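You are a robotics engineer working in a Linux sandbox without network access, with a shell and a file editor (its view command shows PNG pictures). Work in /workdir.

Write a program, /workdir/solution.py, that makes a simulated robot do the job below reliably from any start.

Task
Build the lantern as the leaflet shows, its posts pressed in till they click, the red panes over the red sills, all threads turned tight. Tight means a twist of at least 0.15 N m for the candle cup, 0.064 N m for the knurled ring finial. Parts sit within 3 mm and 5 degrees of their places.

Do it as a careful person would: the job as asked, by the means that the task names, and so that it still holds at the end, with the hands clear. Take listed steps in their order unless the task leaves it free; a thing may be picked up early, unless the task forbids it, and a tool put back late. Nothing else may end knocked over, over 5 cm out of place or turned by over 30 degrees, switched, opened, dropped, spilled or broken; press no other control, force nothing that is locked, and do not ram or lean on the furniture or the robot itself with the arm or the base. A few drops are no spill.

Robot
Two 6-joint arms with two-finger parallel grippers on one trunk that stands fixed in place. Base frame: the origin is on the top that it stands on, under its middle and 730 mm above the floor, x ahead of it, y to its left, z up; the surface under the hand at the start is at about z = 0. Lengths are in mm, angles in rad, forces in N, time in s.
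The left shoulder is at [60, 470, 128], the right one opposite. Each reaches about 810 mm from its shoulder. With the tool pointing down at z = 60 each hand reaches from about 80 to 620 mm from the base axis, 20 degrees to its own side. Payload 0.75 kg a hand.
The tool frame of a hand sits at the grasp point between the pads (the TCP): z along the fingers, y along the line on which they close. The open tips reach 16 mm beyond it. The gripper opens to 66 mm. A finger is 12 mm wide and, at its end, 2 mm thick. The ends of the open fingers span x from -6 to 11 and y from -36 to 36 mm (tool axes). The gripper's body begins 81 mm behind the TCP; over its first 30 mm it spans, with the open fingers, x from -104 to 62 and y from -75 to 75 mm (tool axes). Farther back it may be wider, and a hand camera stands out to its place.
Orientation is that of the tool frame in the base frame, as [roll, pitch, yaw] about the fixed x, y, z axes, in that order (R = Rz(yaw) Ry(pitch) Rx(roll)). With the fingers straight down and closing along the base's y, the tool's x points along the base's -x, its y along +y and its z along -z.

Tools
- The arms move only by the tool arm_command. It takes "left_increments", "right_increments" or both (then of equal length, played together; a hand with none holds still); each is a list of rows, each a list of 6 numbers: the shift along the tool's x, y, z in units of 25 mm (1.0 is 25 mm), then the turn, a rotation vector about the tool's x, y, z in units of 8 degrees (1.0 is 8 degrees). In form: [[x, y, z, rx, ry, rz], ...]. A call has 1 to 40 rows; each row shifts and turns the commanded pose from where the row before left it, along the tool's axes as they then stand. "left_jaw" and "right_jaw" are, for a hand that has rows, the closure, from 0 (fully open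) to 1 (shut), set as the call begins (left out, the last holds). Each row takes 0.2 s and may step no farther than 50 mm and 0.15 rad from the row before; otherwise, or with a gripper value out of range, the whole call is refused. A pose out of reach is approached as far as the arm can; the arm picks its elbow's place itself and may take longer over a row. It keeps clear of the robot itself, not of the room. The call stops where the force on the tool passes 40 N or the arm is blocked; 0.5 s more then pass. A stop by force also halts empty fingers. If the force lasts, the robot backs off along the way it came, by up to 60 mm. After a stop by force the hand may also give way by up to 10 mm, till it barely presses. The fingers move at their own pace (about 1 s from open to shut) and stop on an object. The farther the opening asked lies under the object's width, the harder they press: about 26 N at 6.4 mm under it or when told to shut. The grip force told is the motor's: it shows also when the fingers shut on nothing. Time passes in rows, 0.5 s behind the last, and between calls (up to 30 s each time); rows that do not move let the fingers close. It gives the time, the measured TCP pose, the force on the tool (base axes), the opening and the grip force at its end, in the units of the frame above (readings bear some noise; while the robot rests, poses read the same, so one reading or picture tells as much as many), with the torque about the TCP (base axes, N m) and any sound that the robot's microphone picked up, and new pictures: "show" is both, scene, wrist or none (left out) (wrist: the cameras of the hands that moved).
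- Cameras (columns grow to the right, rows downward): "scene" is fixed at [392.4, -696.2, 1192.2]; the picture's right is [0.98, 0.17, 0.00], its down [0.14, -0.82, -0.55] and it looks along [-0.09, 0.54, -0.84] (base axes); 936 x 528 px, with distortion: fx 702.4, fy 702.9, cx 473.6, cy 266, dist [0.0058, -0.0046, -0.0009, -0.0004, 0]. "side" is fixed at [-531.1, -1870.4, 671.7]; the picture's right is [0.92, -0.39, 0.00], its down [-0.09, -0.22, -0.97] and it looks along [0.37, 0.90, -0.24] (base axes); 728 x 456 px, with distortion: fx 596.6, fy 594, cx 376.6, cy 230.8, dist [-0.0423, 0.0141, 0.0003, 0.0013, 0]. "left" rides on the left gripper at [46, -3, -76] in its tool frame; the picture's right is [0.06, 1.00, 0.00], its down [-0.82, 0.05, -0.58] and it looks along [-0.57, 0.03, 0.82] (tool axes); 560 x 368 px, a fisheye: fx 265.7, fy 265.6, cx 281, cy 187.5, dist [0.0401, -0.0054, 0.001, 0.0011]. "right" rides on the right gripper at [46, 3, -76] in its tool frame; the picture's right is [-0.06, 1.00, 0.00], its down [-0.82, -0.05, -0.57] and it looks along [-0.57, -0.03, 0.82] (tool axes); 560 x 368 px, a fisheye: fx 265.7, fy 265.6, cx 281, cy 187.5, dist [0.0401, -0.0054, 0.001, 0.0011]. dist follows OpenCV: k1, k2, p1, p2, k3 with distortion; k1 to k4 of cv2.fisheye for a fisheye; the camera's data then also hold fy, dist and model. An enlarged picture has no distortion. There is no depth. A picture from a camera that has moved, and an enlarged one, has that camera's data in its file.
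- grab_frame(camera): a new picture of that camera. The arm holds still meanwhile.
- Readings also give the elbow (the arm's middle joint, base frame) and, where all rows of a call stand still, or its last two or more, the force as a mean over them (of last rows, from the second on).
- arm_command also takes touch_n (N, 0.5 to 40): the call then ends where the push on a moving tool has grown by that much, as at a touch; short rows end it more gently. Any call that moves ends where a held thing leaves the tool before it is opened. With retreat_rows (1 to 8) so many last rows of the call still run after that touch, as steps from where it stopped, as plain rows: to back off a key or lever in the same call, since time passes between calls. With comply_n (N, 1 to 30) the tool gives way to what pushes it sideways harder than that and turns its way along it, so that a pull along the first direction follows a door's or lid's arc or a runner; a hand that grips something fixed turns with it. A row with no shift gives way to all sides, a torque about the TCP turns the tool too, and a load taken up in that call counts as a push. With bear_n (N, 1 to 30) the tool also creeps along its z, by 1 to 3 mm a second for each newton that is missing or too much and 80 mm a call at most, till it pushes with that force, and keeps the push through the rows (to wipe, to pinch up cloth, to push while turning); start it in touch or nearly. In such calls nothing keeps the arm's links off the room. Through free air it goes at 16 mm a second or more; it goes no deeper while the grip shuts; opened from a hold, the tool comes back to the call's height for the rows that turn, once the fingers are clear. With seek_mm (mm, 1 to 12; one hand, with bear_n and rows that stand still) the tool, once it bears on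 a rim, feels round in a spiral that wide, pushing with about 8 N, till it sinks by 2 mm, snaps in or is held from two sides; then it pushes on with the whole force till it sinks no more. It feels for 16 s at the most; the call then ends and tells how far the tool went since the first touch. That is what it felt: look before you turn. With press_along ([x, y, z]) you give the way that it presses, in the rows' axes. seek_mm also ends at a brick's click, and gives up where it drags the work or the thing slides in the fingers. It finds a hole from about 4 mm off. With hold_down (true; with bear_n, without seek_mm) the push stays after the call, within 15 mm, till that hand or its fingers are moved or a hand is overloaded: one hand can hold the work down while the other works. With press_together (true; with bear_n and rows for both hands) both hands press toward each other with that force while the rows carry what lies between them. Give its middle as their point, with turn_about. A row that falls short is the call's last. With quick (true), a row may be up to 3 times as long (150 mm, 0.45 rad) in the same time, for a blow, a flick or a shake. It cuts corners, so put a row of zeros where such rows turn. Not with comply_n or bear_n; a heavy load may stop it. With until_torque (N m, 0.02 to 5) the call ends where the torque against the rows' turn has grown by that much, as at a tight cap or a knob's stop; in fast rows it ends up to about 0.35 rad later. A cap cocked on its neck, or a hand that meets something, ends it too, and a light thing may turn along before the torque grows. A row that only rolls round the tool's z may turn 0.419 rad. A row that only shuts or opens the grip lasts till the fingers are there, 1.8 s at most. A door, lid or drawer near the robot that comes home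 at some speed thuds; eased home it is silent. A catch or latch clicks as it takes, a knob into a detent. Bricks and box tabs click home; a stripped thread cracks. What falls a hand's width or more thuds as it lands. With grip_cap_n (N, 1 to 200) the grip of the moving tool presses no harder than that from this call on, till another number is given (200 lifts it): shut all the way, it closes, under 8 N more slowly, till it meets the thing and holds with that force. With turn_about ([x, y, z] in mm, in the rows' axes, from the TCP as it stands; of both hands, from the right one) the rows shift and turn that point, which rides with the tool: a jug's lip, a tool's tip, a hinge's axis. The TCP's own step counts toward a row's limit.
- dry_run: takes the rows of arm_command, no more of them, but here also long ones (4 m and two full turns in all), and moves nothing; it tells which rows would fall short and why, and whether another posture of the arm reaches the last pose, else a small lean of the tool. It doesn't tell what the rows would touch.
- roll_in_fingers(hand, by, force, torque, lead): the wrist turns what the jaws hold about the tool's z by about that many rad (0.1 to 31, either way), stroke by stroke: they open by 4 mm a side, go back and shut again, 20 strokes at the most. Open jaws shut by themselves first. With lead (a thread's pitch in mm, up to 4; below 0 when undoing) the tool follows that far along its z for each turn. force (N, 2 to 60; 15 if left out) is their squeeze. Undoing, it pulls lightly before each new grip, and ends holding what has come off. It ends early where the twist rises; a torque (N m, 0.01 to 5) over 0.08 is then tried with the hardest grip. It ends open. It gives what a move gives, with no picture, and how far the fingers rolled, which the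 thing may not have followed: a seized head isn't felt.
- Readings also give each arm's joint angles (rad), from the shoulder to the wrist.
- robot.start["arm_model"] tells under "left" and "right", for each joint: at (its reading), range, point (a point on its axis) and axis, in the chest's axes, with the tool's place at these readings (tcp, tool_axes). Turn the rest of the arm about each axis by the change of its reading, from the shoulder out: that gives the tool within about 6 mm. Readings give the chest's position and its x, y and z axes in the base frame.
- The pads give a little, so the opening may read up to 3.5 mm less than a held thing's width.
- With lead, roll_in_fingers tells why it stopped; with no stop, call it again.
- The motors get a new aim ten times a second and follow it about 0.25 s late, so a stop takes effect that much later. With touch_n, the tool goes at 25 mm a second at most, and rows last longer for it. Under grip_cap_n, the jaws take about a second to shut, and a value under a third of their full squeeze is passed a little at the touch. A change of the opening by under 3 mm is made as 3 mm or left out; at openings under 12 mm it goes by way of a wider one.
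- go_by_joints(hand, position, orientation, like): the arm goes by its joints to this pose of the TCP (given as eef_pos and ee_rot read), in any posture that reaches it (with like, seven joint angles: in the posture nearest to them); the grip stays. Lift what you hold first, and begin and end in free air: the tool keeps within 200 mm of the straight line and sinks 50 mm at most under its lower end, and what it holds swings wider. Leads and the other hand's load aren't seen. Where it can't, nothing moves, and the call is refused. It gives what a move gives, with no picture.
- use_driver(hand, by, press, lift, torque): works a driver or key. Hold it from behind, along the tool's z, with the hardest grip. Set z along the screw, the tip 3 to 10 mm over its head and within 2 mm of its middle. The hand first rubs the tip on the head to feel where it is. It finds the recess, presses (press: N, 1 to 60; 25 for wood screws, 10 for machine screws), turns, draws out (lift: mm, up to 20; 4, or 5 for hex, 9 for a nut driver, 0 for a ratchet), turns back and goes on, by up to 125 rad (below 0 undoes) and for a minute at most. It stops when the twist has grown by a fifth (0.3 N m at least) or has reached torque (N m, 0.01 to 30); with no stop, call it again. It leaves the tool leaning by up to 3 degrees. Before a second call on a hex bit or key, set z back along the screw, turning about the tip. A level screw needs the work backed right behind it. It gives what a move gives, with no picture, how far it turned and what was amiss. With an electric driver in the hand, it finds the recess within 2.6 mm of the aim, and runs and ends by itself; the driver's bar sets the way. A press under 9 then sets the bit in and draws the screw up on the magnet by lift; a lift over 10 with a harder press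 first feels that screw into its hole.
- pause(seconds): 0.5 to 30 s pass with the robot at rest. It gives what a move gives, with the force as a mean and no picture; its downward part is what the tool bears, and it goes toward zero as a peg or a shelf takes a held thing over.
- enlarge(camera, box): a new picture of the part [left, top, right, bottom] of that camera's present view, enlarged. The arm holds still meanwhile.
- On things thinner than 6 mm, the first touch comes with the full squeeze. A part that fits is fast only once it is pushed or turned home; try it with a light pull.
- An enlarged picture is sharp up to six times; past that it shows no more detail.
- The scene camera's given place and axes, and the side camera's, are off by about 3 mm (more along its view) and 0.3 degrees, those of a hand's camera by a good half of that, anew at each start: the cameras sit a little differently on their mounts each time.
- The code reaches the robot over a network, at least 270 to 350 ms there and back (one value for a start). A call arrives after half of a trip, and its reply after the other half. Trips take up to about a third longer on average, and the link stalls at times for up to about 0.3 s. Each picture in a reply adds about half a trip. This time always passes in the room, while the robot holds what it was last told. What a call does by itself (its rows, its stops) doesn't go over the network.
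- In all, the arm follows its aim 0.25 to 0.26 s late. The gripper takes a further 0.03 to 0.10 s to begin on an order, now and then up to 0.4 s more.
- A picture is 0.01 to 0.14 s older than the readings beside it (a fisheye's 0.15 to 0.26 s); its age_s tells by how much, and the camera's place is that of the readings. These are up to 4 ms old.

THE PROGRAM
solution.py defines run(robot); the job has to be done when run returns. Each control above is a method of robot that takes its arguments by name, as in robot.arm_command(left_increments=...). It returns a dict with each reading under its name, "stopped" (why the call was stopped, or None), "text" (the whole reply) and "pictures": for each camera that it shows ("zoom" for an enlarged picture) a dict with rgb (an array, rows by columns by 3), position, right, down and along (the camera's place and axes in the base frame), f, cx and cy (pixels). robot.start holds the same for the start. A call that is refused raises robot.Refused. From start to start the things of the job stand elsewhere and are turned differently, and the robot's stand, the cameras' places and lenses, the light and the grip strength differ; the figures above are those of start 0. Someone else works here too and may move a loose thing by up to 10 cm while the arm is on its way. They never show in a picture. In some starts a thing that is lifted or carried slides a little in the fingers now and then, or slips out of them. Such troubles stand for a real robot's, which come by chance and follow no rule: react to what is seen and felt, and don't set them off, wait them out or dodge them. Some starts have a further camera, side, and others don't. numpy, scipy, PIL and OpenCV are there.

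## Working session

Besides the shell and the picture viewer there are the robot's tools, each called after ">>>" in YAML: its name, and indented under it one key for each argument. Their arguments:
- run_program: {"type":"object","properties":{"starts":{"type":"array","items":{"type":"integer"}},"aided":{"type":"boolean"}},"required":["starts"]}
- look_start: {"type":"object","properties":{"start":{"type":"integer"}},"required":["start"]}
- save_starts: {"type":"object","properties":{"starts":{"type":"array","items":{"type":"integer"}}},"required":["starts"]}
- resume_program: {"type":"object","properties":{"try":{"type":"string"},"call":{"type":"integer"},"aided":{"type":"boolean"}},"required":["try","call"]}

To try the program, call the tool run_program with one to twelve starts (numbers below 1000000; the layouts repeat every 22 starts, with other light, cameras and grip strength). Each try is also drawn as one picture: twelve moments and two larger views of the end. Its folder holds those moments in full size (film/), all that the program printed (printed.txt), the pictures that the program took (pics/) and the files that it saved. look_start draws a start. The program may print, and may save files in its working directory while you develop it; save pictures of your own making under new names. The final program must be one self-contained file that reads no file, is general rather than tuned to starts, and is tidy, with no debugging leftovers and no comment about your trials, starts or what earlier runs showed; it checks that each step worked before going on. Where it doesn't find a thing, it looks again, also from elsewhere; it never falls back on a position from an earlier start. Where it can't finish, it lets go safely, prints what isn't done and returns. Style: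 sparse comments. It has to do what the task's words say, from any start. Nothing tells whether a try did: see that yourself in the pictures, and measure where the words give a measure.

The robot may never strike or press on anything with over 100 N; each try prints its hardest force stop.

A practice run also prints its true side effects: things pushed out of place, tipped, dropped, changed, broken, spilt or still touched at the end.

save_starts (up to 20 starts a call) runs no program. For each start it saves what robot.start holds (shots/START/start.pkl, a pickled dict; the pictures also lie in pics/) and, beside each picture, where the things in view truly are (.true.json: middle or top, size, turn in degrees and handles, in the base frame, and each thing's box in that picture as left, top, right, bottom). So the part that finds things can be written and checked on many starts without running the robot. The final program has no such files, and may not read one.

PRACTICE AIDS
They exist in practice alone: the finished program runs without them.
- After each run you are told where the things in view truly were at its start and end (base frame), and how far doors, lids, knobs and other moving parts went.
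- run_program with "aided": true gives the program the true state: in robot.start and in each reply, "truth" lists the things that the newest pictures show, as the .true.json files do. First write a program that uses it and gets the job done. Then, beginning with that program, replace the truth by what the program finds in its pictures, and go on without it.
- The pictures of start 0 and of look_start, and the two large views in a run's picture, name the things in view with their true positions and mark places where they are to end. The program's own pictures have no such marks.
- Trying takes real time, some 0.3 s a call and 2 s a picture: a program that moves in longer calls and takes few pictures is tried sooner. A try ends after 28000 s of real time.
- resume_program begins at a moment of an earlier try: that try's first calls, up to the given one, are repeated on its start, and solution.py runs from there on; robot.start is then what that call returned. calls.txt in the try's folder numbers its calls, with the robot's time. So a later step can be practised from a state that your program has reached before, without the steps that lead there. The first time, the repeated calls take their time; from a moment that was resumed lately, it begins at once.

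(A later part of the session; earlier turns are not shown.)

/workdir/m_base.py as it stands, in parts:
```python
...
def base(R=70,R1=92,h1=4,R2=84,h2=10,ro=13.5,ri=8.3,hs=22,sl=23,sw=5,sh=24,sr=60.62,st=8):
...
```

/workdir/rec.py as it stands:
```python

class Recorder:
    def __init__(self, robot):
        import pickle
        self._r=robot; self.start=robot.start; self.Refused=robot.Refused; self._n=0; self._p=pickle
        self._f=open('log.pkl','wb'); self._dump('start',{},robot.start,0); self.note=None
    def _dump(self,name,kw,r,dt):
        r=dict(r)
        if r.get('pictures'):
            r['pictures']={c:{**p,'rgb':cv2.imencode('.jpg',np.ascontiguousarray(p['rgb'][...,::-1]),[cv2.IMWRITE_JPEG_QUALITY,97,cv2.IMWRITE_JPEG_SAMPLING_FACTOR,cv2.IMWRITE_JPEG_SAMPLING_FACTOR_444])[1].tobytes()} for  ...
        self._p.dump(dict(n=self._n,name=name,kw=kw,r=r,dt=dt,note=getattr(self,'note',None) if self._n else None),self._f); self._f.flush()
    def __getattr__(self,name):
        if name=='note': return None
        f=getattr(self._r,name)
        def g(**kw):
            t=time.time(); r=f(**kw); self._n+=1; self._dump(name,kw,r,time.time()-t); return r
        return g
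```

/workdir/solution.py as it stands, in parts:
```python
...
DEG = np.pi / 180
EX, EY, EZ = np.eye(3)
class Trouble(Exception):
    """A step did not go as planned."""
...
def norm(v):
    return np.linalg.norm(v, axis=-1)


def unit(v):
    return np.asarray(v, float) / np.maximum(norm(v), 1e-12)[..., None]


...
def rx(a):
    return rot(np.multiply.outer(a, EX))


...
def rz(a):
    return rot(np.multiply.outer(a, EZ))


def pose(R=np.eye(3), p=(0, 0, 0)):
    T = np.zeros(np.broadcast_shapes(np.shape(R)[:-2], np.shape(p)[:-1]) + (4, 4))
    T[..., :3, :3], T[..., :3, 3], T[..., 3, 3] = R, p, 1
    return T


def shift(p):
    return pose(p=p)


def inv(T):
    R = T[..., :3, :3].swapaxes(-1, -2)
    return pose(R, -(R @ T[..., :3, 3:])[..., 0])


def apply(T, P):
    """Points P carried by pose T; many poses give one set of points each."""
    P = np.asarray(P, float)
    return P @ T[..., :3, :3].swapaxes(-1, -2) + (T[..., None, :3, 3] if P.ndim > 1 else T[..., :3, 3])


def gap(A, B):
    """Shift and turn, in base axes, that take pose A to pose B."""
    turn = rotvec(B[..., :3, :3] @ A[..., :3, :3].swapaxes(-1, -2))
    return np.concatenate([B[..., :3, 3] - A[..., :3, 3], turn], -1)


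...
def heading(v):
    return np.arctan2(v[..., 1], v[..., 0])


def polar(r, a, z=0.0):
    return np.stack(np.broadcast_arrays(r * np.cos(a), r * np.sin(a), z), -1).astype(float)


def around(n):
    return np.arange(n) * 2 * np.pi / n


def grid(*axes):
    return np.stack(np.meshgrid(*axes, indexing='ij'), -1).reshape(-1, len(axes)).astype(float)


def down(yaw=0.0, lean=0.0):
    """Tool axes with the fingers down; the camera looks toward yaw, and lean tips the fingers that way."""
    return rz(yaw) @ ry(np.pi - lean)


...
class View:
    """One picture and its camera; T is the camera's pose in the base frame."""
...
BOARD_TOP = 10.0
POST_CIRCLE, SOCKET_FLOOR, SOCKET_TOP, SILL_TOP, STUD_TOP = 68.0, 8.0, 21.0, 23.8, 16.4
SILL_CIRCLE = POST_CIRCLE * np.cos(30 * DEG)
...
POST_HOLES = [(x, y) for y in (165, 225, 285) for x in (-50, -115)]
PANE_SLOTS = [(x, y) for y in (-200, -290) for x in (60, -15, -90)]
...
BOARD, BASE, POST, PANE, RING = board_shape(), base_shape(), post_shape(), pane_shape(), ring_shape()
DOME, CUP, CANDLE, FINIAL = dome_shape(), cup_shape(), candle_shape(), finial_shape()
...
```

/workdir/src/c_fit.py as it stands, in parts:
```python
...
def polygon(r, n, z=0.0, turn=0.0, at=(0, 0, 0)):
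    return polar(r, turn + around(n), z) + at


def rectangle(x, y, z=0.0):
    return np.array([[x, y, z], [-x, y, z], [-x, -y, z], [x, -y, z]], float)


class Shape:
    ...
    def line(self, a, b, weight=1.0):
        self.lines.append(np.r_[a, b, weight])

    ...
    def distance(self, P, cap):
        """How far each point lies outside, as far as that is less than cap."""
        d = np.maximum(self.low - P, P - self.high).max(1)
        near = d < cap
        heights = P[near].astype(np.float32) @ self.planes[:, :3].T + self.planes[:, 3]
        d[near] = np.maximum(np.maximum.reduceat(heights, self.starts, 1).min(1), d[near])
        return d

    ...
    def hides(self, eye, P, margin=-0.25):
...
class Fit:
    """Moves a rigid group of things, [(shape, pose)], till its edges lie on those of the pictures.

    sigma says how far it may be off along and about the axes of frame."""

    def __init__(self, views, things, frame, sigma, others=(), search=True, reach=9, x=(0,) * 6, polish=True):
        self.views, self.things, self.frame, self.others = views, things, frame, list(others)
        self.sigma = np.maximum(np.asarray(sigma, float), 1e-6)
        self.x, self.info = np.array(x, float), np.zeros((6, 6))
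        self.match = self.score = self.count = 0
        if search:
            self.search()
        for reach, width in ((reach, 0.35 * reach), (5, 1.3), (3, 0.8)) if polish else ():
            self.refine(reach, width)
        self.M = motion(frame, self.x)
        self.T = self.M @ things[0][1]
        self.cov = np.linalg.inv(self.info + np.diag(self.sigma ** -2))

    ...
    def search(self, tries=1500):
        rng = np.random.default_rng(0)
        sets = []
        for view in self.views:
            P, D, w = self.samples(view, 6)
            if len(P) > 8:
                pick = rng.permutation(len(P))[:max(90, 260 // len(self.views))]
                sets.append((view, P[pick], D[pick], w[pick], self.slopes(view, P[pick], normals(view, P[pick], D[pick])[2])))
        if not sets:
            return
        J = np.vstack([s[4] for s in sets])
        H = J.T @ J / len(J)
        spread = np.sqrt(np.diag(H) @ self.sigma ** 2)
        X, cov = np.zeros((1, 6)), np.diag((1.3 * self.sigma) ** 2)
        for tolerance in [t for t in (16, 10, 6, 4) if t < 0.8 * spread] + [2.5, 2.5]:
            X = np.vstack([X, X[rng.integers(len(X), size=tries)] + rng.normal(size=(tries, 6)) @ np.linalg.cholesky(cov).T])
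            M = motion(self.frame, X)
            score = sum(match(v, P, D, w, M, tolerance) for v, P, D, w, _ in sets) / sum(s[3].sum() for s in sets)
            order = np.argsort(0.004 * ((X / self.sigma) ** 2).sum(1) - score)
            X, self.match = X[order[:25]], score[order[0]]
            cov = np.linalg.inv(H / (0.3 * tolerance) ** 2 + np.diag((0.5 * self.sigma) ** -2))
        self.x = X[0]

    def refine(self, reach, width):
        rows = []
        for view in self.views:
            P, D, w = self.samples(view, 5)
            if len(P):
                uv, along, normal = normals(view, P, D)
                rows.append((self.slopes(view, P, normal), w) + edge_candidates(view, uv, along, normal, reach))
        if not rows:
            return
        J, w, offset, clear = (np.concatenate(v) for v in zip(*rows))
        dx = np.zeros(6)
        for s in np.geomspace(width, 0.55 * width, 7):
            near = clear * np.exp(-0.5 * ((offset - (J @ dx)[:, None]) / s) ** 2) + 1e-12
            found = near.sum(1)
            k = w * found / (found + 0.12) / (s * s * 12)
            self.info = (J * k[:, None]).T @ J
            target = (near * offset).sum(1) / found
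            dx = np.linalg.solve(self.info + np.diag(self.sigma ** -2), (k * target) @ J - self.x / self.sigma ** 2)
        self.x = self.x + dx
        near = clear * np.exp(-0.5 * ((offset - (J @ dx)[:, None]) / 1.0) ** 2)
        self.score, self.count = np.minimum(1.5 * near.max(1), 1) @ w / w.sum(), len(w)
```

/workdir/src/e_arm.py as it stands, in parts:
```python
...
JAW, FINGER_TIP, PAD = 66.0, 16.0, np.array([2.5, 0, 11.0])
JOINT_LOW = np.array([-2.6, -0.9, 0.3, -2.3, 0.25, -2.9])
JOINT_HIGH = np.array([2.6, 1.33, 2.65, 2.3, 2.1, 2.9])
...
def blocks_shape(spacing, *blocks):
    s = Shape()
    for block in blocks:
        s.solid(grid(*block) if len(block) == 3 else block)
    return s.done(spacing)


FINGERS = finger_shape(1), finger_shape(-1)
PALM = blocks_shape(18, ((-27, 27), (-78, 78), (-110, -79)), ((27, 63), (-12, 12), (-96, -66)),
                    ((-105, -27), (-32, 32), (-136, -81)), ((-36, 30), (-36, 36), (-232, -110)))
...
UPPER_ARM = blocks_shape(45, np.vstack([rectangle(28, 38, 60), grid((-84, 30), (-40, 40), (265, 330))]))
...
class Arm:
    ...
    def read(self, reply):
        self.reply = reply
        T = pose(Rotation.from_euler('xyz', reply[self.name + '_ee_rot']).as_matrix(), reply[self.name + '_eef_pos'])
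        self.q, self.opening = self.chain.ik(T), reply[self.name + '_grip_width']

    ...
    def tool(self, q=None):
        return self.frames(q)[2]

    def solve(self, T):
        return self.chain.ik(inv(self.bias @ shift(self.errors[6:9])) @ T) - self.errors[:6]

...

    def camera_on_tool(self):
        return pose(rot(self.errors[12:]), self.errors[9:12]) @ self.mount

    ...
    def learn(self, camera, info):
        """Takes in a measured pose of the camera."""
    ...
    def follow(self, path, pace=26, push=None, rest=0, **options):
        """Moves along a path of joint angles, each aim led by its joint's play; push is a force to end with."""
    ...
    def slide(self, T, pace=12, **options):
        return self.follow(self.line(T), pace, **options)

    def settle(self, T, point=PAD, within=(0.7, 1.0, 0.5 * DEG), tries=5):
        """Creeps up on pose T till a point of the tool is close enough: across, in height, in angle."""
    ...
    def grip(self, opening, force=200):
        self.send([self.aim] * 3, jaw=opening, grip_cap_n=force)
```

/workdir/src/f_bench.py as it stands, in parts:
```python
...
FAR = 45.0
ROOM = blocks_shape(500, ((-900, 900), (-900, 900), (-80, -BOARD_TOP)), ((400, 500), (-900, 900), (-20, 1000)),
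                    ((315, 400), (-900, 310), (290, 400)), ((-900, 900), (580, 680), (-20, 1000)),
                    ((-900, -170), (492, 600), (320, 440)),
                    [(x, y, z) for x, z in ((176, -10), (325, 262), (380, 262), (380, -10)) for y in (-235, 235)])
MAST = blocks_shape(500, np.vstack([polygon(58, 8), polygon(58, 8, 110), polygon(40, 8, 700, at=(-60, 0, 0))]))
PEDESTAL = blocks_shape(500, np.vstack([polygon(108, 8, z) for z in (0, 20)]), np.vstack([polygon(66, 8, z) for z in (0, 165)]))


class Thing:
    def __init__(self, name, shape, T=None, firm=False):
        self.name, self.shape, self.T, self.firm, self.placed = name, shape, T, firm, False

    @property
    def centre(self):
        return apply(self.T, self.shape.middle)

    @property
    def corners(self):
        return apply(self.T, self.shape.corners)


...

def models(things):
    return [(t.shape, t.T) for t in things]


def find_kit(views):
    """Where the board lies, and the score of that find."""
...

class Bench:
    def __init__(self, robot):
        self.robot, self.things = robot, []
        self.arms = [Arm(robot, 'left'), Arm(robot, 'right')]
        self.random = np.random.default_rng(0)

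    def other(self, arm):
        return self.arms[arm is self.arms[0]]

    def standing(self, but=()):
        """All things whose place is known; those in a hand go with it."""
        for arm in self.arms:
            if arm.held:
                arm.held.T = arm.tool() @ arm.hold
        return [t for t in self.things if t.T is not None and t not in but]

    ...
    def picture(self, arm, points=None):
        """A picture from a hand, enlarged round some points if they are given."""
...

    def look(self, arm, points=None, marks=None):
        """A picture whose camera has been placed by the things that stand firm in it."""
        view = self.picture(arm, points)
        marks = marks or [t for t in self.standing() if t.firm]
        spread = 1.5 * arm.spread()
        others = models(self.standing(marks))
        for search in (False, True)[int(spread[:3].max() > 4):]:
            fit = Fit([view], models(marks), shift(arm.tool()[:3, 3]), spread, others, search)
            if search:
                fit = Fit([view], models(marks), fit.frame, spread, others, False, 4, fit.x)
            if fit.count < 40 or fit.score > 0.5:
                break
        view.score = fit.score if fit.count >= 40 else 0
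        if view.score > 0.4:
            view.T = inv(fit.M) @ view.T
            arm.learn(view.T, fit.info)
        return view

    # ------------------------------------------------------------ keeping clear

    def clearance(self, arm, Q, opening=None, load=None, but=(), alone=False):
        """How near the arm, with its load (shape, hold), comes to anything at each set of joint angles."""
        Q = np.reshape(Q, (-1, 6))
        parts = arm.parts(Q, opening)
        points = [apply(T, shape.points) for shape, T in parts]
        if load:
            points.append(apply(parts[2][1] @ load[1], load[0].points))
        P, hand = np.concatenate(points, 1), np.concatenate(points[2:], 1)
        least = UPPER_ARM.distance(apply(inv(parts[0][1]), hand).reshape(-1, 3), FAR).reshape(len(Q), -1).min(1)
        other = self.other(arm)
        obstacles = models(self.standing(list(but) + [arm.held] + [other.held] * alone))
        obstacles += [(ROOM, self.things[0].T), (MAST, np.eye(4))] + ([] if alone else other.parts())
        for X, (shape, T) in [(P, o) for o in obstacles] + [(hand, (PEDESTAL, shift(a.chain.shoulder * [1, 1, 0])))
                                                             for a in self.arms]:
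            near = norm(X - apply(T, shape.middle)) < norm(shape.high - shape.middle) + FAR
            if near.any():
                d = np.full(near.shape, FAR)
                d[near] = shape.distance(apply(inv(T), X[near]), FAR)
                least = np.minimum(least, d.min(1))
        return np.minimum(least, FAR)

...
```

```bash
cd /workdir; export OMP_NUM_THREADS=1 OPENBLAS_NUM_THREADS=1
python - <<'E'
p='src/c_fit.py'; s=open(p).read()
s=s.replace('''    sigma says how far it may be off along and about the axes of frame."""
''','''    sigma, six spreads or their covariance, says how far it may be off along and about the axes of frame."""
''')
s=s.replace('''        self.sigma = np.maximum(np.asarray(sigma, float), 1e-6)
''','''        self.prior = np.linalg.inv(np.diag(np.square(sigma) + 1e-12) if np.ndim(sigma) == 1 else sigma)
''')
s=s.replace("np.linalg.inv(self.info + np.diag(self.sigma ** -2))","np.linalg.inv(self.info + self.prior)")
s=s.replace('''        spread = np.sqrt(np.diag(H) @ self.sigma ** 2)
        X, cov = np.zeros((1, 6)), np.diag((1.3 * self.sigma) ** 2)
''','''        X, cov = np.zeros((1, 6)), 1.7 * np.linalg.inv(self.prior)
        spread = np.sqrt(np.trace(H @ cov))
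''').replace("if t < 0.8 * spread]","if t < 0.6 * spread]")
s=s.replace("0.004 * ((X / self.sigma) ** 2).sum(1) - score","0.004 * (X @ self.prior * X).sum(1) - score")
s=s.replace("np.diag((0.5 * self.sigma) ** -2))","4 * self.prior)")
s=s.replace("np.linalg.solve(self.info + np.diag(self.sigma ** -2), (k * target) @ J - self.x / self.sigma ** 2)","np.linalg.solve(self.info + self.prior, (k * target) @ J - self.prior @ self.x)")
assert 'self.sigma' not in s
open(p,'w').write(s)
E
cat > src/f_kinds.py <<'E'


# ---------------------------------------------------------------- how each kind of part is gripped

UNFIT = 100.0


class Kind:
    """A kind of part. grips: (width, yaws, contacts, cost), where cost(lean, contact) rates a grip for placing."""

    def __init__(self, shape, turns, rests, *grips):
        self.shape, self.turns, self.grips = shape, pose(rz(around(turns))), []
        self.rests = rx(np.array(rests) * DEG)
        for width, yaws, contacts, cost in grips:
            for yaw, lean in grid(yaws, range(-170, 181, 10)):
                for contact in contacts:
                    G = pose(down(yaw * DEG, lean * DEG), contact) @ shift(-PAD)
                    P, half = apply(inv(G), shape.points), EY * (width / 2 + 1)
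                    if PALM.distance(P, 9).min() > 6 and min(FINGERS[0].distance(P - half, 9).min(),
                                                             FINGERS[1].distance(P + half, 9).min()) > 0:
                        self.grips.append((G, width, cost(lean, contact)))


def prefer(value, best, low, high, rate):
    return rate * abs(value - best) if low <= value <= high else UNFIT


def on_axis(*heights):
    return [(0, 0, z) for z in heights]


POSTS = Kind(POST, 6, (0, 90), (18.4, [30], on_axis(102, 80, 56, 32),
                                lambda lean, at: prefer(lean, 20, 0, 60, 0.1) + prefer(at[2], 102, 50, 110, 0.05)))
PANES = Kind(PANE, 2, (0,), (2, [90], [(0, y, z) for y in (-12, 0, 12) for z in (91, 50, 15)],
                             lambda lean, at: prefer(lean, 10, -60, 60, 0.03) + prefer(at[2], 91, 80, 100, 0) + abs(at[1]) / 12),
             (58, [0], on_axis(90, 50, 15), lambda lean, at: 4 + prefer(lean, 20, -60, 70, 0.03) + prefer(at[2], 90, 80, 100, 0)))
CUPS = Kind(CUP, 24, (0, 46, 180), (44.4, [0], on_axis(22), lambda lean, at: prefer(lean, 10, -40, 50, 0.05)))
CANDLES = Kind(CANDLE, 24, (0, 90, 180), (36, [0], on_axis(32, 12),
                                          lambda lean, at: prefer(lean, 20, -60, 70, 0.04) + prefer(at[2], 32, 30, 40, 0)))
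RINGS = Kind(RING, 6, (0,), (11.35, [0], [(0, SILL_CIRCLE, 6.5)], lambda lean, at: prefer(lean, 10, -40, 50, 0.05)),
             (11.35, [0], [(0, -SILL_CIRCLE, 6.5)], lambda lean, at: prefer(lean, 10, -40, 50, 0.05)))
DOMES = Kind(DOME, 6, (0,), (23.8, [0, 20, 40], on_axis(77), lambda lean, at: prefer(lean, 25, -30, 80, 0.04)))
FINIALS = Kind(FINIAL, 2, (0, 90), (24.2, range(0, 180, 30), on_axis(8), lambda lean, at: prefer(lean, 45, -30, 95, 0.03)))
E
git mv 2>/dev/null; mv src/f_bench.py src/g_bench.py
python - <<'E'
p='/workdir/src/g_bench.py'; s=open(p).read()
a=s.index('class Thing:'); b=s.index('def models(')
s=s[:a]+'''SIGHT = polar(1, -17 * DEG)[[1, 2, 0]]


class Thing:
    def __init__(self, name, shape, T=None, kind=None, firm=False):
        self.name, self.shape, self.T, self.kind, self.firm, self.placed = name, shape, T, kind, firm, False

    @property
    def centre(self):
        return apply(self.T, self.shape.middle)

    @property
    def corners(self):
        return apply(self.T, self.shape.corners)


def kit_at(T):
    """The board with the things that have set places on it."""
    things = [Thing('board', BOARD, T, firm=True), Thing('base', BASE, T @ pose(rz(30 * DEG)), firm=True)]
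    things += [Thing('post', POST, T @ pose(rz(30 * DEG), (x, y, 0)), POSTS, True) for x, y in POST_HOLES]
    return things + [Thing('pane', PANE, T @ shift((x, y, 0)), PANES) for x, y in PANE_SLOTS]


'''+s[b:]
s=s.replace('''class Bench:''','''def strain(Q):
    """How awkward each posture is; endless beyond the joints' limits."""
    room = np.minimum(Q - JOINT_LOW, JOINT_HIGH - Q)
    cost = 30 * (np.maximum(0.3 - room, 0) ** 2).sum(-1) + 0.6 * Q[..., 3] ** 2 + 0.3 * Q[..., 5] ** 2
    return np.where(room.min(-1) > 0, cost, np.inf)


def cheapest(bounds, price, most=np.inf):
    """The lowest price and its index; prices are dear to work out, and none lies under its bound."""
    best = most, None
    for i in np.argsort(bounds):
        if bounds[i] >= best[0]:
            break
        cost = price(i)
        best = (cost, i) if cost < best[0] else best
    return best


def arc(a, b):
    return norm((b - a) * [400, 500, 350, 120, 200, 80])


class Bench:''')
s=s.replace('''PEDESTAL = blocks_shape(500, np.vstack([polygon(108, 8, z) for z in (0, 20)]), np.vstack([polygon(66, 8, z) for z in (0, 165)]))


SIGHT''','''PEDESTAL = blocks_shape(500, np.vstack([polygon(108, 8, z) for z in (0, 20)]), np.vstack([polygon(66, 8, z) for z in (0, 165)]))
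SIGHT''')
a=s.index('    def look(self'); 
s=s[:a]+'''    def look(self, arm, points=None, marks=None):
        """A picture whose camera has been placed by the things that stand firm in it."""
        view = self.picture(arm, points)
        marks = marks or [t for t in self.standing() if t.firm]
        spread = 1.5 * arm.spread()
        others = models(self.standing(marks))
        for search in (False, True)[int(spread[:3].max() > 5):]:
            fit = Fit([view], models(marks), shift(arm.tool()[:3, 3]), spread, others, search)
            if search:
                fit = Fit([view], models(marks), fit.frame, spread, others, False, 4, fit.x)
            if fit.count < 40 or fit.score > 0.5:
                break
        view.score, view.cov = fit.score if fit.count >= 40 else 0, np.diag(spread ** 2)
        if view.score > 0.4:
            view.T, view.cov = inv(fit.M) @ view.T, fit.cov
            arm.learn(view.T, fit.info)
        return view

    def vantage(self, arm, points, distance=220, rise=60 * DEG, company=None, shun=()):
        """Takes a hand's camera to where it sees these points well, if it is not at such a place already."""
        centre = points.mean(0)
        yaw, lean, far = grid(np.arange(-90, 91, 15) * DEG, np.arange(-15, 91, 15) * DEG, (0.85, 1, 1.25, 1.6)).T
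        T = pose(down(yaw + heading(centre - arm.chain.shoulder), lean), centre)
        Q = np.vstack([arm.q, arm.solve(T @ shift(-arm.mount[:3, 3] - distance * far[:, None] * SIGHT))])
        eyes = apply(arm.tool(Q), arm.mount[:3, 3])
        sight = unit(centre - eyes)
        bounds = strain(Q) + 3 * np.abs(np.log(norm(centre - eyes) / distance)) + arc(arm.q, Q) / 300
        bounds += 3 * np.abs(np.arcsin(-sight[:, 2]) - rise)
        bounds += sum(8 * np.maximum(np.abs(sight @ unit(centre - eye)) - 0.6, 0) for eye in shun)
        bounds[0] += -1 if sight[0] @ arm.tool()[:3, :3] @ SIGHT > np.cos(13 * DEG) else np.inf
        screens = self.other(arm).parts() + models(t for t in self.standing() if norm(t.centre - centre) > 1)

        def price(i):
            if self.clearance(arm, Q[i], company=company).min() < (16 if i == 0 else 22):
                return np.inf
            hidden = [s.hides(apply(inv(U), eyes[i]), apply(inv(U), points), -1) for s, U in screens]
            return bounds[i] + 6 * np.any(hidden, 0).mean()

        best = cheapest(bounds, price)[1]
        if best is None:
            raise Trouble('no place to look from')
        if best:
            self.travel(arm, Q[best], jaw=None if arm.held else JAW)

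    # ------------------------------------------------------------ keeping clear

    def clearance(self, arm, Q, opening=None, but=(), company=None, laden=True):
        """The room round the arm at each set of joint angles; company stands in for the other arm."""
        Q, other = np.reshape(Q, (-1, 6)), self.other(arm)
        parts = arm.parts(Q, opening) + ([(arm.held.shape, arm.tool(Q) @ arm.hold)] if arm.held and laden else [])
        P = np.concatenate([apply(T, shape.points) for shape, T in parts], 1)
        berth = np.repeat([12, 10, 5, 0, 0, 0][:len(parts)], [len(shape.points) for shape, T in parts])
        hand = berth < 10
        least = UPPER_ARM.distance(apply(inv(parts[0][1]), P[:, hand]).reshape(-1, 3), FAR).reshape(len(Q), -1).min(1)
        obstacles = models(self.standing([*but, arm.held, other.held])) + [(ROOM, self.things[0].T), (MAST, np.eye(4))]
        obstacles += [(PEDESTAL, shift(a.chain.shoulder * [1, 1, 0])) for a in self.arms]
        for shape, T in obstacles + (other.bulk() if company is None else company):
            near = norm(P - apply(T, shape.middle)) < norm(shape.high - shape.middle) + FAR
            near &= hand | (shape is not PEDESTAL)
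            if near.any():
                d = np.full(near.shape, FAR + 12)
                d[near] = shape.distance(apply(inv(T), P[near]), FAR)
                least = np.minimum(least, (d - berth).min(1))
        return np.minimum(least, FAR)

    def route(self, arm, goal, opening=None, margin=20):
        """A path of joint angles from here to the goal that keeps clear of everything, or None."""
        ends = np.array([arm.q, goal])
        openings = {arm.opening, arm.opening if opening is None else opening}

        def room(Q):
            return np.min([self.clearance(arm, Q, o) for o in openings], 0)

        tips, tight = arm.tool(ends)[:, :3, 3], room(ends)

        def free(a, b):
            Q = np.linspace(a, b, int(arc(a, b) / 16) + 2)
            for part in (Q[2::5], Q):
                needed = (tight - 1.5 + 0.15 * norm(arm.tool(part)[:, None, :3, 3] - tips)).min(1)
                if len(part) and (room(part) < np.minimum(margin, needed)).any():
                    return False
            return True

        if free(*ends):
            return [goal]
        trees = [[[ends[0]]], [[ends[1]]]]
        for attempt in range(160):
            tree, rest = trees[attempt % 2], trees[1 - attempt % 2]
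            branch = tree[self.random.integers(len(tree))] if attempt > 20 else tree[0]
            wide = min(1.0, attempt // 2 / 20)
            rise = shift(EZ * self.random.uniform(40, 110)) @ arm.tool(branch[-1])
            via = arm.solve(rise) + wide * self.random.normal(size=6) * [0.25, 0.15, 0.25, 0.2, 0.3, 0.4]
            via = np.clip(via, JOINT_LOW, JOINT_HIGH)
            if free(branch[-1], via):
                tree.append(branch + [via])
                for other in sorted(rest, key=lambda b: arc(b[-1], via))[:3]:
                    if free(via, other[-1]):
                        path = tree[-1] + other[::-1]
                        return (path[::-1] if attempt % 2 else path)[1:]

    def travel(self, arm, goal, jaw=None, insist=True):
        """Takes an arm through free air to these joint angles; the other one makes way if it has to."""
        other = self.other(arm)
        arm.bias = np.eye(4)
        path = self.route(arm, goal, jaw)
        if path is None and insist:
            self.park(other)
            path = self.route(arm, goal, jaw) or self.route(arm, goal, jaw, 8)
        if path is None:
            raise Trouble('no clear way for the %s arm' % arm.name)
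        if not arm.follow(path, jaw=jaw):
            raise Trouble('the %s arm was stopped: %s' % (arm.name, arm.reply['stopped']))

    def park(self, arm):
        at = np.array([350, np.sign(arm.chain.shoulder[1]) * 340, 270])
        goal = arm.solve(pose(down(heading(at - arm.chain.shoulder), 15 * DEG), at))
        if arc(arm.q, goal) > 40:
            self.travel(arm, goal, insist=False)

    def make_way(self, arm, Q):
        """Parks the other arm if it is where this one is going to be."""
        other = self.other(arm)
        if self.clearance(other, other.q, company=[p for q in Q for p in arm.bulk(q)]).min() < 16:
            self.park(other)
'''
open(p,'w').write(s)
p='/workdir/src/e_arm.py'; s=open(p).read()
s=s.replace('''    def camera_on_tool(self):''','''    def bulk(self, q=None):
        return self.parts(q) + ([(self.held.shape, self.tool(q) @ self.hold)] if self.held else [])

    def camera_on_tool(self):''')
open(p,'w').write(s)
E
cat > src/h_hands.py <<'E'


# ---------------------------------------------------------------- taking and placing

STANDOFF, LIFT, HOVER = 45.0, 35.0, 14.0
IN_HAND = np.array([3, 1.5, 3, 0.03, 0.07, 0.03])


def spare(width):
    return min(width + 18, JAW)


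class Seat:
    """Where a part belongs. It goes in from depth above; the hand lets go at drop above."""

    def __init__(self, poses, depth, drop=0.0):
        self.poses, self.depth, self.drop = poses, depth, drop
        self.mouth = apply(poses[0], EZ * depth)


class Hands(Bench):
    def stations(self, arm, tools, rise):
        """Joint angles for coming in along the fingers, gripping and lifting, and how awkward they are."""
        Q = arm.solve(np.stack([tools @ shift(-EZ * d) for d in (STANDOFF, STANDOFF / 2, 0)]
                               + [shift(EZ * h) @ tools for h in (rise / 2, rise)], -3))
        smooth = np.abs(np.diff(Q, axis=-2)).max((-1, -2)) < 0.7
        return Q, np.where(smooth, strain(Q).max(-1), np.inf)

    def best_turn(self, arm, thing, tools, width, rise, most=np.inf):
        Q, bounds = self.stations(arm, tools, rise)

        def price(i):
            room = self.clearance(arm, Q[i, 2], spare(width), [thing], [], False)[0]
            if room > 0.5:
                room = min(room, self.clearance(arm, Q[i], spare(width), [thing], [], False).min())
            return bounds[i] + 12 / (room + 1) if room > 0.5 else np.inf
        return cheapest(bounds, price, most)

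    def plan(self, thing, seat, arms):
        """The arm, and its grip on the thing, that serve both where it lies and at its seat."""
        kind, choices = thing.kind, []
        lowered, rise = shift(EZ * seat.drop) @ seat.poses, seat.depth + HOVER - seat.drop
        for arm in arms:
            for G, width, cost in kind.grips:
                if cost < UNFIT:
                    ends = (thing.T @ kind.turns @ G, width, LIFT), (lowered @ G, width, rise)
                    bound = cost + sum(self.stations(arm, e[0], e[2])[1].min() for e in ends)
                    choices.append([bound, cost, arm, G, width, ends])

        def price(i):
            _, cost, arm, G, width, ends = choices[i]
            there, turn = self.best_turn(arm, thing, *ends[0])
            choices[i][3] = None if turn is None else kind.turns[turn] @ G
            return np.inf if turn is None else cost + there + self.best_turn(arm, thing, *ends[1])[0]

        best = cheapest([c[0] for c in choices], price)[1]
        return None if best is None else choices[best][2:5]

    def refit(self, thing, views, sigma, **options):
        return Fit(views, [(thing.shape, thing.T)], shift(thing.centre), sigma, models(self.standing([thing])), **options)

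    def take(self, thing, arm, G, width):
        Q = self.stations(arm, thing.T @ G, LIFT)[0]
        self.make_way(arm, Q)
        self.travel(arm, Q[0], jaw=spare(width))
        for back, sigma in ((STANDOFF, 4), (18, 1.5)):
            if back < STANDOFF:
                arm.slide(thing.T @ G @ shift(-EZ * back))
            fit = self.refit(thing, [self.look(arm)], [sigma, sigma, 1.5, 0.015, 0.015, 0.02 * sigma])
            if fit.score < 0.35:
                raise Trouble('the %s is not where it was' % thing.name)
            thing.T = fit.T
            if norm(gap(arm.tool(), thing.T @ G @ shift(-EZ * back))[:3]) > 4:
                arm.slide(thing.T @ G @ shift(-EZ * back))
        arm.slide(thing.T @ G, pace=6)
        arm.settle(thing.T @ G, within=(1.5, 1.5, 1.5 * DEG), tries=3)
        arm.grip(0)
        if abs(arm.opening - width + 1) > 4:
            raise Trouble('the fingers missed the %s' % thing.name)
        arm.held, arm.hold, thing.firm = thing, inv(arm.tool()) @ thing.T, False
        arm.hold[1, 3] = inv(G)[1, 3]
        arm.slide(shift(EZ * LIFT) @ arm.tool(), pace=8)
        self.inspect(arm)

    def inspect(self, arm, points=None, doubt=1.0):
        """Measures where the held thing is: in the hand's own picture and then, round some points, in the other's."""
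        thing, marks = arm.held, None if points is None else [t for t in self.things if t.placed]
        view = self.look(arm, marks=marks)
        frame, others = arm.tool() @ shift(PAD), models(self.standing([thing]))
        fit = Fit([view], [(thing.shape, thing.T)], frame, doubt * IN_HAND, others)
        if points is not None:
            back = np.kron(np.eye(2), frame[:3, :3].T)
            cov = 2 * (fit.cov + back @ view.cov @ back.T) + np.diag(np.repeat([0.15, 0.001], 3) ** 2)
            start = fit.T if fit.score > 0.35 else thing.T
            fit = Fit([self.look(self.other(arm), points, marks)], [(thing.shape, start)], frame, cov, others)
        if fit.score > 0.3:
            arm.hold = inv(arm.tool()) @ fit.T
        return fit

    def bring(self, arm, seat, points):
        """Takes the held thing over its seat, with the other hand watching; gives the pose chosen for it."""
        thing, other = arm.held, self.other(arm)
        tools, rise = shift(EZ * seat.drop) @ seat.poses @ inv(arm.hold), seat.depth + HOVER - seat.drop
        turn = self.best_turn(arm, thing, tools, arm.opening, rise)[1]
        if turn is None:
            raise Trouble('the %s cannot be put in as it is held' % thing.name)
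        Q = self.stations(arm, tools[turn], rise)[0]
        self.make_way(arm, Q)
        self.travel(arm, Q[-1])
        self.vantage(other, points, 200, 30 * DEG, [p for q in Q[::2] for p in arm.bulk(q)], [apply(arm.tool(), arm.mount[:3, 3])])
        return seat.poses[turn]

    def let_go(self, arm):
        thing = arm.held
        thing.T, arm.held = arm.tool() @ arm.hold, None
        arm.grip(spare(arm.opening))
        arm.slide(arm.tool() @ shift(-EZ * STANDOFF))
E
cat > src/i_job.py <<'E'


# ---------------------------------------------------------------- the job

class Job(Hands):
    def survey(self):
        scene = View(self.robot.start['pictures']['scene'])
        scene.blockers = [(s, inv(scene.T) @ T, 8) for arm in self.arms for s, T in arm.parts()]
        T, score = find_kit([scene])
        level = pose(rz(heading(T[:3, 0])), [T[0, 3], T[1, 3], BOARD_TOP])
        self.scene_pose = level @ inv(T) @ scene.T
        self.things = kit_at(level)
        self.board, self.base = self.things[:2]
        self.base.placed = True
        for arm in self.arms:
            self.look(arm)
E
cat > devtools.py <<'E'

# ======================================================================== DEV
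import time, pickle, base64, zlib, sys, traceback
np.set_printoptions(precision=2,suppress=True,linewidth=220)
LOG=open('log.txt','w'); REC=[None]
def log(*a):
    print('[%d]'%(REC[0]._n if REC[0] else -1),*a,file=LOG,flush=True)
def fmt(d): return np.r_[d[:3],d[3:]/DEG]
_look=Bench.look
def look(self,arm,points=None,marks=None):
    T0=arm.tool(); v=_look(self,arm,points,marks)
    log('  look',arm.name,'zoom' if points is not None else '','score %.2f'%v.score,'corr',fmt(gap(T0,arm.tool())),'sd',fmt(np.sqrt(np.diag(v.cov))))
    v.n=REC[0]._n; DRAW.append((v.n,v.T,[(NAMES[id(s)],T) for s,T in models(self.standing())])); return v
Bench.look=look
NAMES={id(v):k for k,v in list(globals().items()) if isinstance(v,Shape)}
DRAW=[]; FITS=[]
_fit=Fit.__init__
def fit_init(self,views,things,*a,**k):
    _fit(self,views,things,*a,**k)
    if len(things)==1 and things[0][0] is not BASE and hasattr(views[0],'n'):
        log('    fit',NAMES[id(things[0][0])],'score %.2f n %d'%(self.score,self.count),'x',fmt(self.x),'sd',fmt(np.sqrt(np.diag(self.cov))))
        FITS.append((views[0].n,views[0].T,NAMES[id(things[0][0])],self.T,self.score))
Fit.__init__=fit_init
def trace(cls,*names):
    for name in names:
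        def wrap_(f,name=name):
            def g(self,*a,**k):
                t=time.process_time(); log('>',name,*[getattr(x,'name','') for x in a])
                try: return f(self,*a,**k)
                except Trouble as e: log('! trouble in',name,e); raise
                finally:
                    if time.process_time()-t>4: log('<',name,'cpu %.1f'%(time.process_time()-t))
            return g
        setattr(cls,name,wrap_(getattr(cls,name)))
trace(Bench,'travel','vantage'); trace(Hands,'plan','take','bring','let_go')
def finish():
    pickle.dump((DRAW,FITS),open('fits.pkl','wb')); log('cpu',time.process_time())
E
cat > exp6.py <<'E'

def run(robot):
    robot=Recorder(robot); REC[0]=robot
    try: body(robot)
    except Exception: traceback.print_exc(file=LOG); LOG.flush(); print(traceback.format_exc()[-300:])
    finish()
def body(robot):
    j=Job(robot); j.survey(); L,R=j.arms
    for arm,y in ((L,200),(R,-200)):
        j.vantage(arm,apply(j.board.T,rectangle(60,60,20)+[0,y,0]),300); j.look(arm)
    posts=[t for t in j.things if t.name=='post']
    for k,post in zip((5,4,0,3),posts):
        seat=Seat(j.base.T@pose(rz(around(6)),polar(POST_CIRCLE,k*60*DEG,SOCKET_FLOOR)),13)
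        arm,G,w=j.plan(post,seat,[L]); log('grip',G[:3,3],np.arccos(-G[2,2])/DEG)
        j.take(post,arm,G,w)
        pts=seat.mouth+np.vstack([polygon(12,6,z) for z in (0.5,20)])
        goal=j.bring(arm,seat,pts); box=seat.mouth+grid((-50,50),(-50,50),(-15,45))
        for attempt in range(5):
            for it in range(5):
                j.inspect(arm,box); j.standing()
                tgt=shift(EZ*16)@goal; e=gap(tgt,post.T); log('hover err',fmt(e))
                if it and norm(e[:2])<1.0 and e[2]>-2 and e[2]<3: break
                arm.settle(tgt@inv(arm.hold),arm.hold[:3,3],tries=2)
            arm.slide(shift(EZ*6)@goal@inv(arm.hold),pace=2.5); j.standing()
            log('down (arm)',fmt(gap(goal,post.T)),arm.reply['left_contact_force'])
            j.inspect(arm,box); j.standing(); e=gap(goal,post.T); log('DOWN seen',fmt(e))
            if e[2]<11: break
            r=robot.arm_command(left_increments=[[0]*6]*3,bear_n=10,seek_mm=3,press_along=(arm.tool()[:3,:3].T@-EZ).tolist()); arm.read(r); arm.aim=arm.q.copy()
            log('SEEK',r['stopped'],[l for l in r['text'].split('\n') if not l.startswith(('right','chest','left j','left_j','left_el'))])
            j.inspect(arm,box,2); j.standing(); e=gap(goal,post.T); log('SEEK seen',fmt(e))
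            if e[2]<11: break
            arm.slide(shift(EZ*8)@arm.tool(),pace=4)
        for F in (8,16,24,32):
            arm.follow(arm.line(goal@inv(arm.hold)),4,push=-EZ*F); j.standing()
            log('PUSH',F,fmt(gap(goal,post.T)),arm.reply['left_contact_force'],'lag',(arm.aim-arm.q)*1e3,arm.reply['stopped'],[l for l in arm.reply['text'].split('\n') if 'ound' in l or 'click' in l])
            if 'click' in arm.reply['text']: break
        arm.slide(arm.tool())
        j.inspect(arm,box); j.standing(); log('END seen',fmt(gap(goal,post.T)))
        j.let_go(arm); post.T=goal; post.placed=post.firm=True
        v=j.look(R,post.corners); f=j.refit(post,[v],[1,1,2,.02,.02,.05]); log('AFTER',fmt(gap(goal,f.T)))
E
cat > mk.sh <<'E'
#!/bin/bash
cat src/*.py rec.py devtools.py $1 > solution.py
E
chmod +x mk.sh; ./mk.sh exp6.py; python -c "
import time;t=time.time()
from dev import *
print(time.time()-t)
for k in (POSTS,PANES,CUPS,CANDLES,RINGS,DOMES,FINIALS): print(len(k.grips),sum(g[2]<UNFIT for g in k.grips))
print(SIGHT)"
```

```text
0.7570030689239502
126 21
364 53
36 10
72 14
46 20
60 36
216 78
[-0.29  0.    0.96]
```

>>> run_program:
  starts: [19]

```text
start 19: the program ran to its end; ended at 257 s after 167 calls; force stops 0; side effects: none; picture: runs/010_start19/film.png
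truly, at the start (base frame, mm): red glass pane middle [257.0, -136.0, 60.0], turned -94.0 degrees; brass flower panel middle [251.0, -226.0, 60.0], turned -94.0 degrees; red glass pane middle [332.0, -141.0, 60.0], turned -94.0 degrees; brass flower panel middle [326.0, -231.0, 60.0], turned -94.0 degrees; red glass pane middle [406.0, -146.0, 60.0], turned -94.0 degrees; brass flower panel middle [400.0, -236.0, 60.0], turned -94.0 degrees; pillar candle middle [202.0, -376.0, 23.0], turned 117.0 degrees; crown ring middle [451.0, 230.0, 15.0], turned -94.0 degrees; lantern dome middle [494.0, 431.0, 57.0], turned -104.0 degrees; fluted post middle [257.0, 230.0, 73.0], turned -94.0 degrees; fluted post middle [261.0, 290.0, 73.0], turned -94.0 degrees; fluted post middle [265.0, 350.0, 73.0], turned -94.0 degrees; fluted post middle [322.0, 226.0, 73.0], turned -94.0 degrees; fluted post middle [326.0, 285.0, 73.0], turned -94.0 degrees; fluted post middle [330.0, 345.0, 73.0], turned -94.0 degrees; candle cup middle [327.0, 465.0, 25.0], turned -124.0 degrees
truly, at the end (base frame, mm): red glass pane middle [256.0, -136.0, 60.0], turned -94.0 degrees; brass flower panel middle [250.0, -226.0, 60.0], turned -94.0 degrees; red glass pane middle [331.0, -141.0, 60.0], turned -94.0 degrees; brass flower panel middle [325.0, -230.0, 60.0], turned -94.0 degrees; red glass pane middle [406.0, -146.0, 60.0], turned -94.0 degrees; brass flower panel middle [400.0, -235.0, 60.0], turned -94.0 degrees; pillar candle middle [202.0, -376.0, 23.0], turned 117.0 degrees; crown ring middle [450.0, 230.0, 15.0], turned -94.0 degrees; lantern dome middle [494.0, 431.0, 57.0], turned -104.0 degrees; fluted post middle [347.0, -8.0, 82.0], turned -35.0 degrees; fluted post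 middle [292.0, 31.0, 82.0], turned -35.0 degrees; fluted post middle [265.0, 350.0, 73.0], turned -94.0 degrees; fluted post middle [409.0, 21.0, 82.0], turned -34.0 degrees; fluted post middle [415.0, 89.0, 82.0], turned -96.0 degrees; fluted post middle [330.0, 345.0, 73.0], turned -94.0 degrees; candle cup middle [327.0, 465.0, 25.0], turned -124.0 degrees
```

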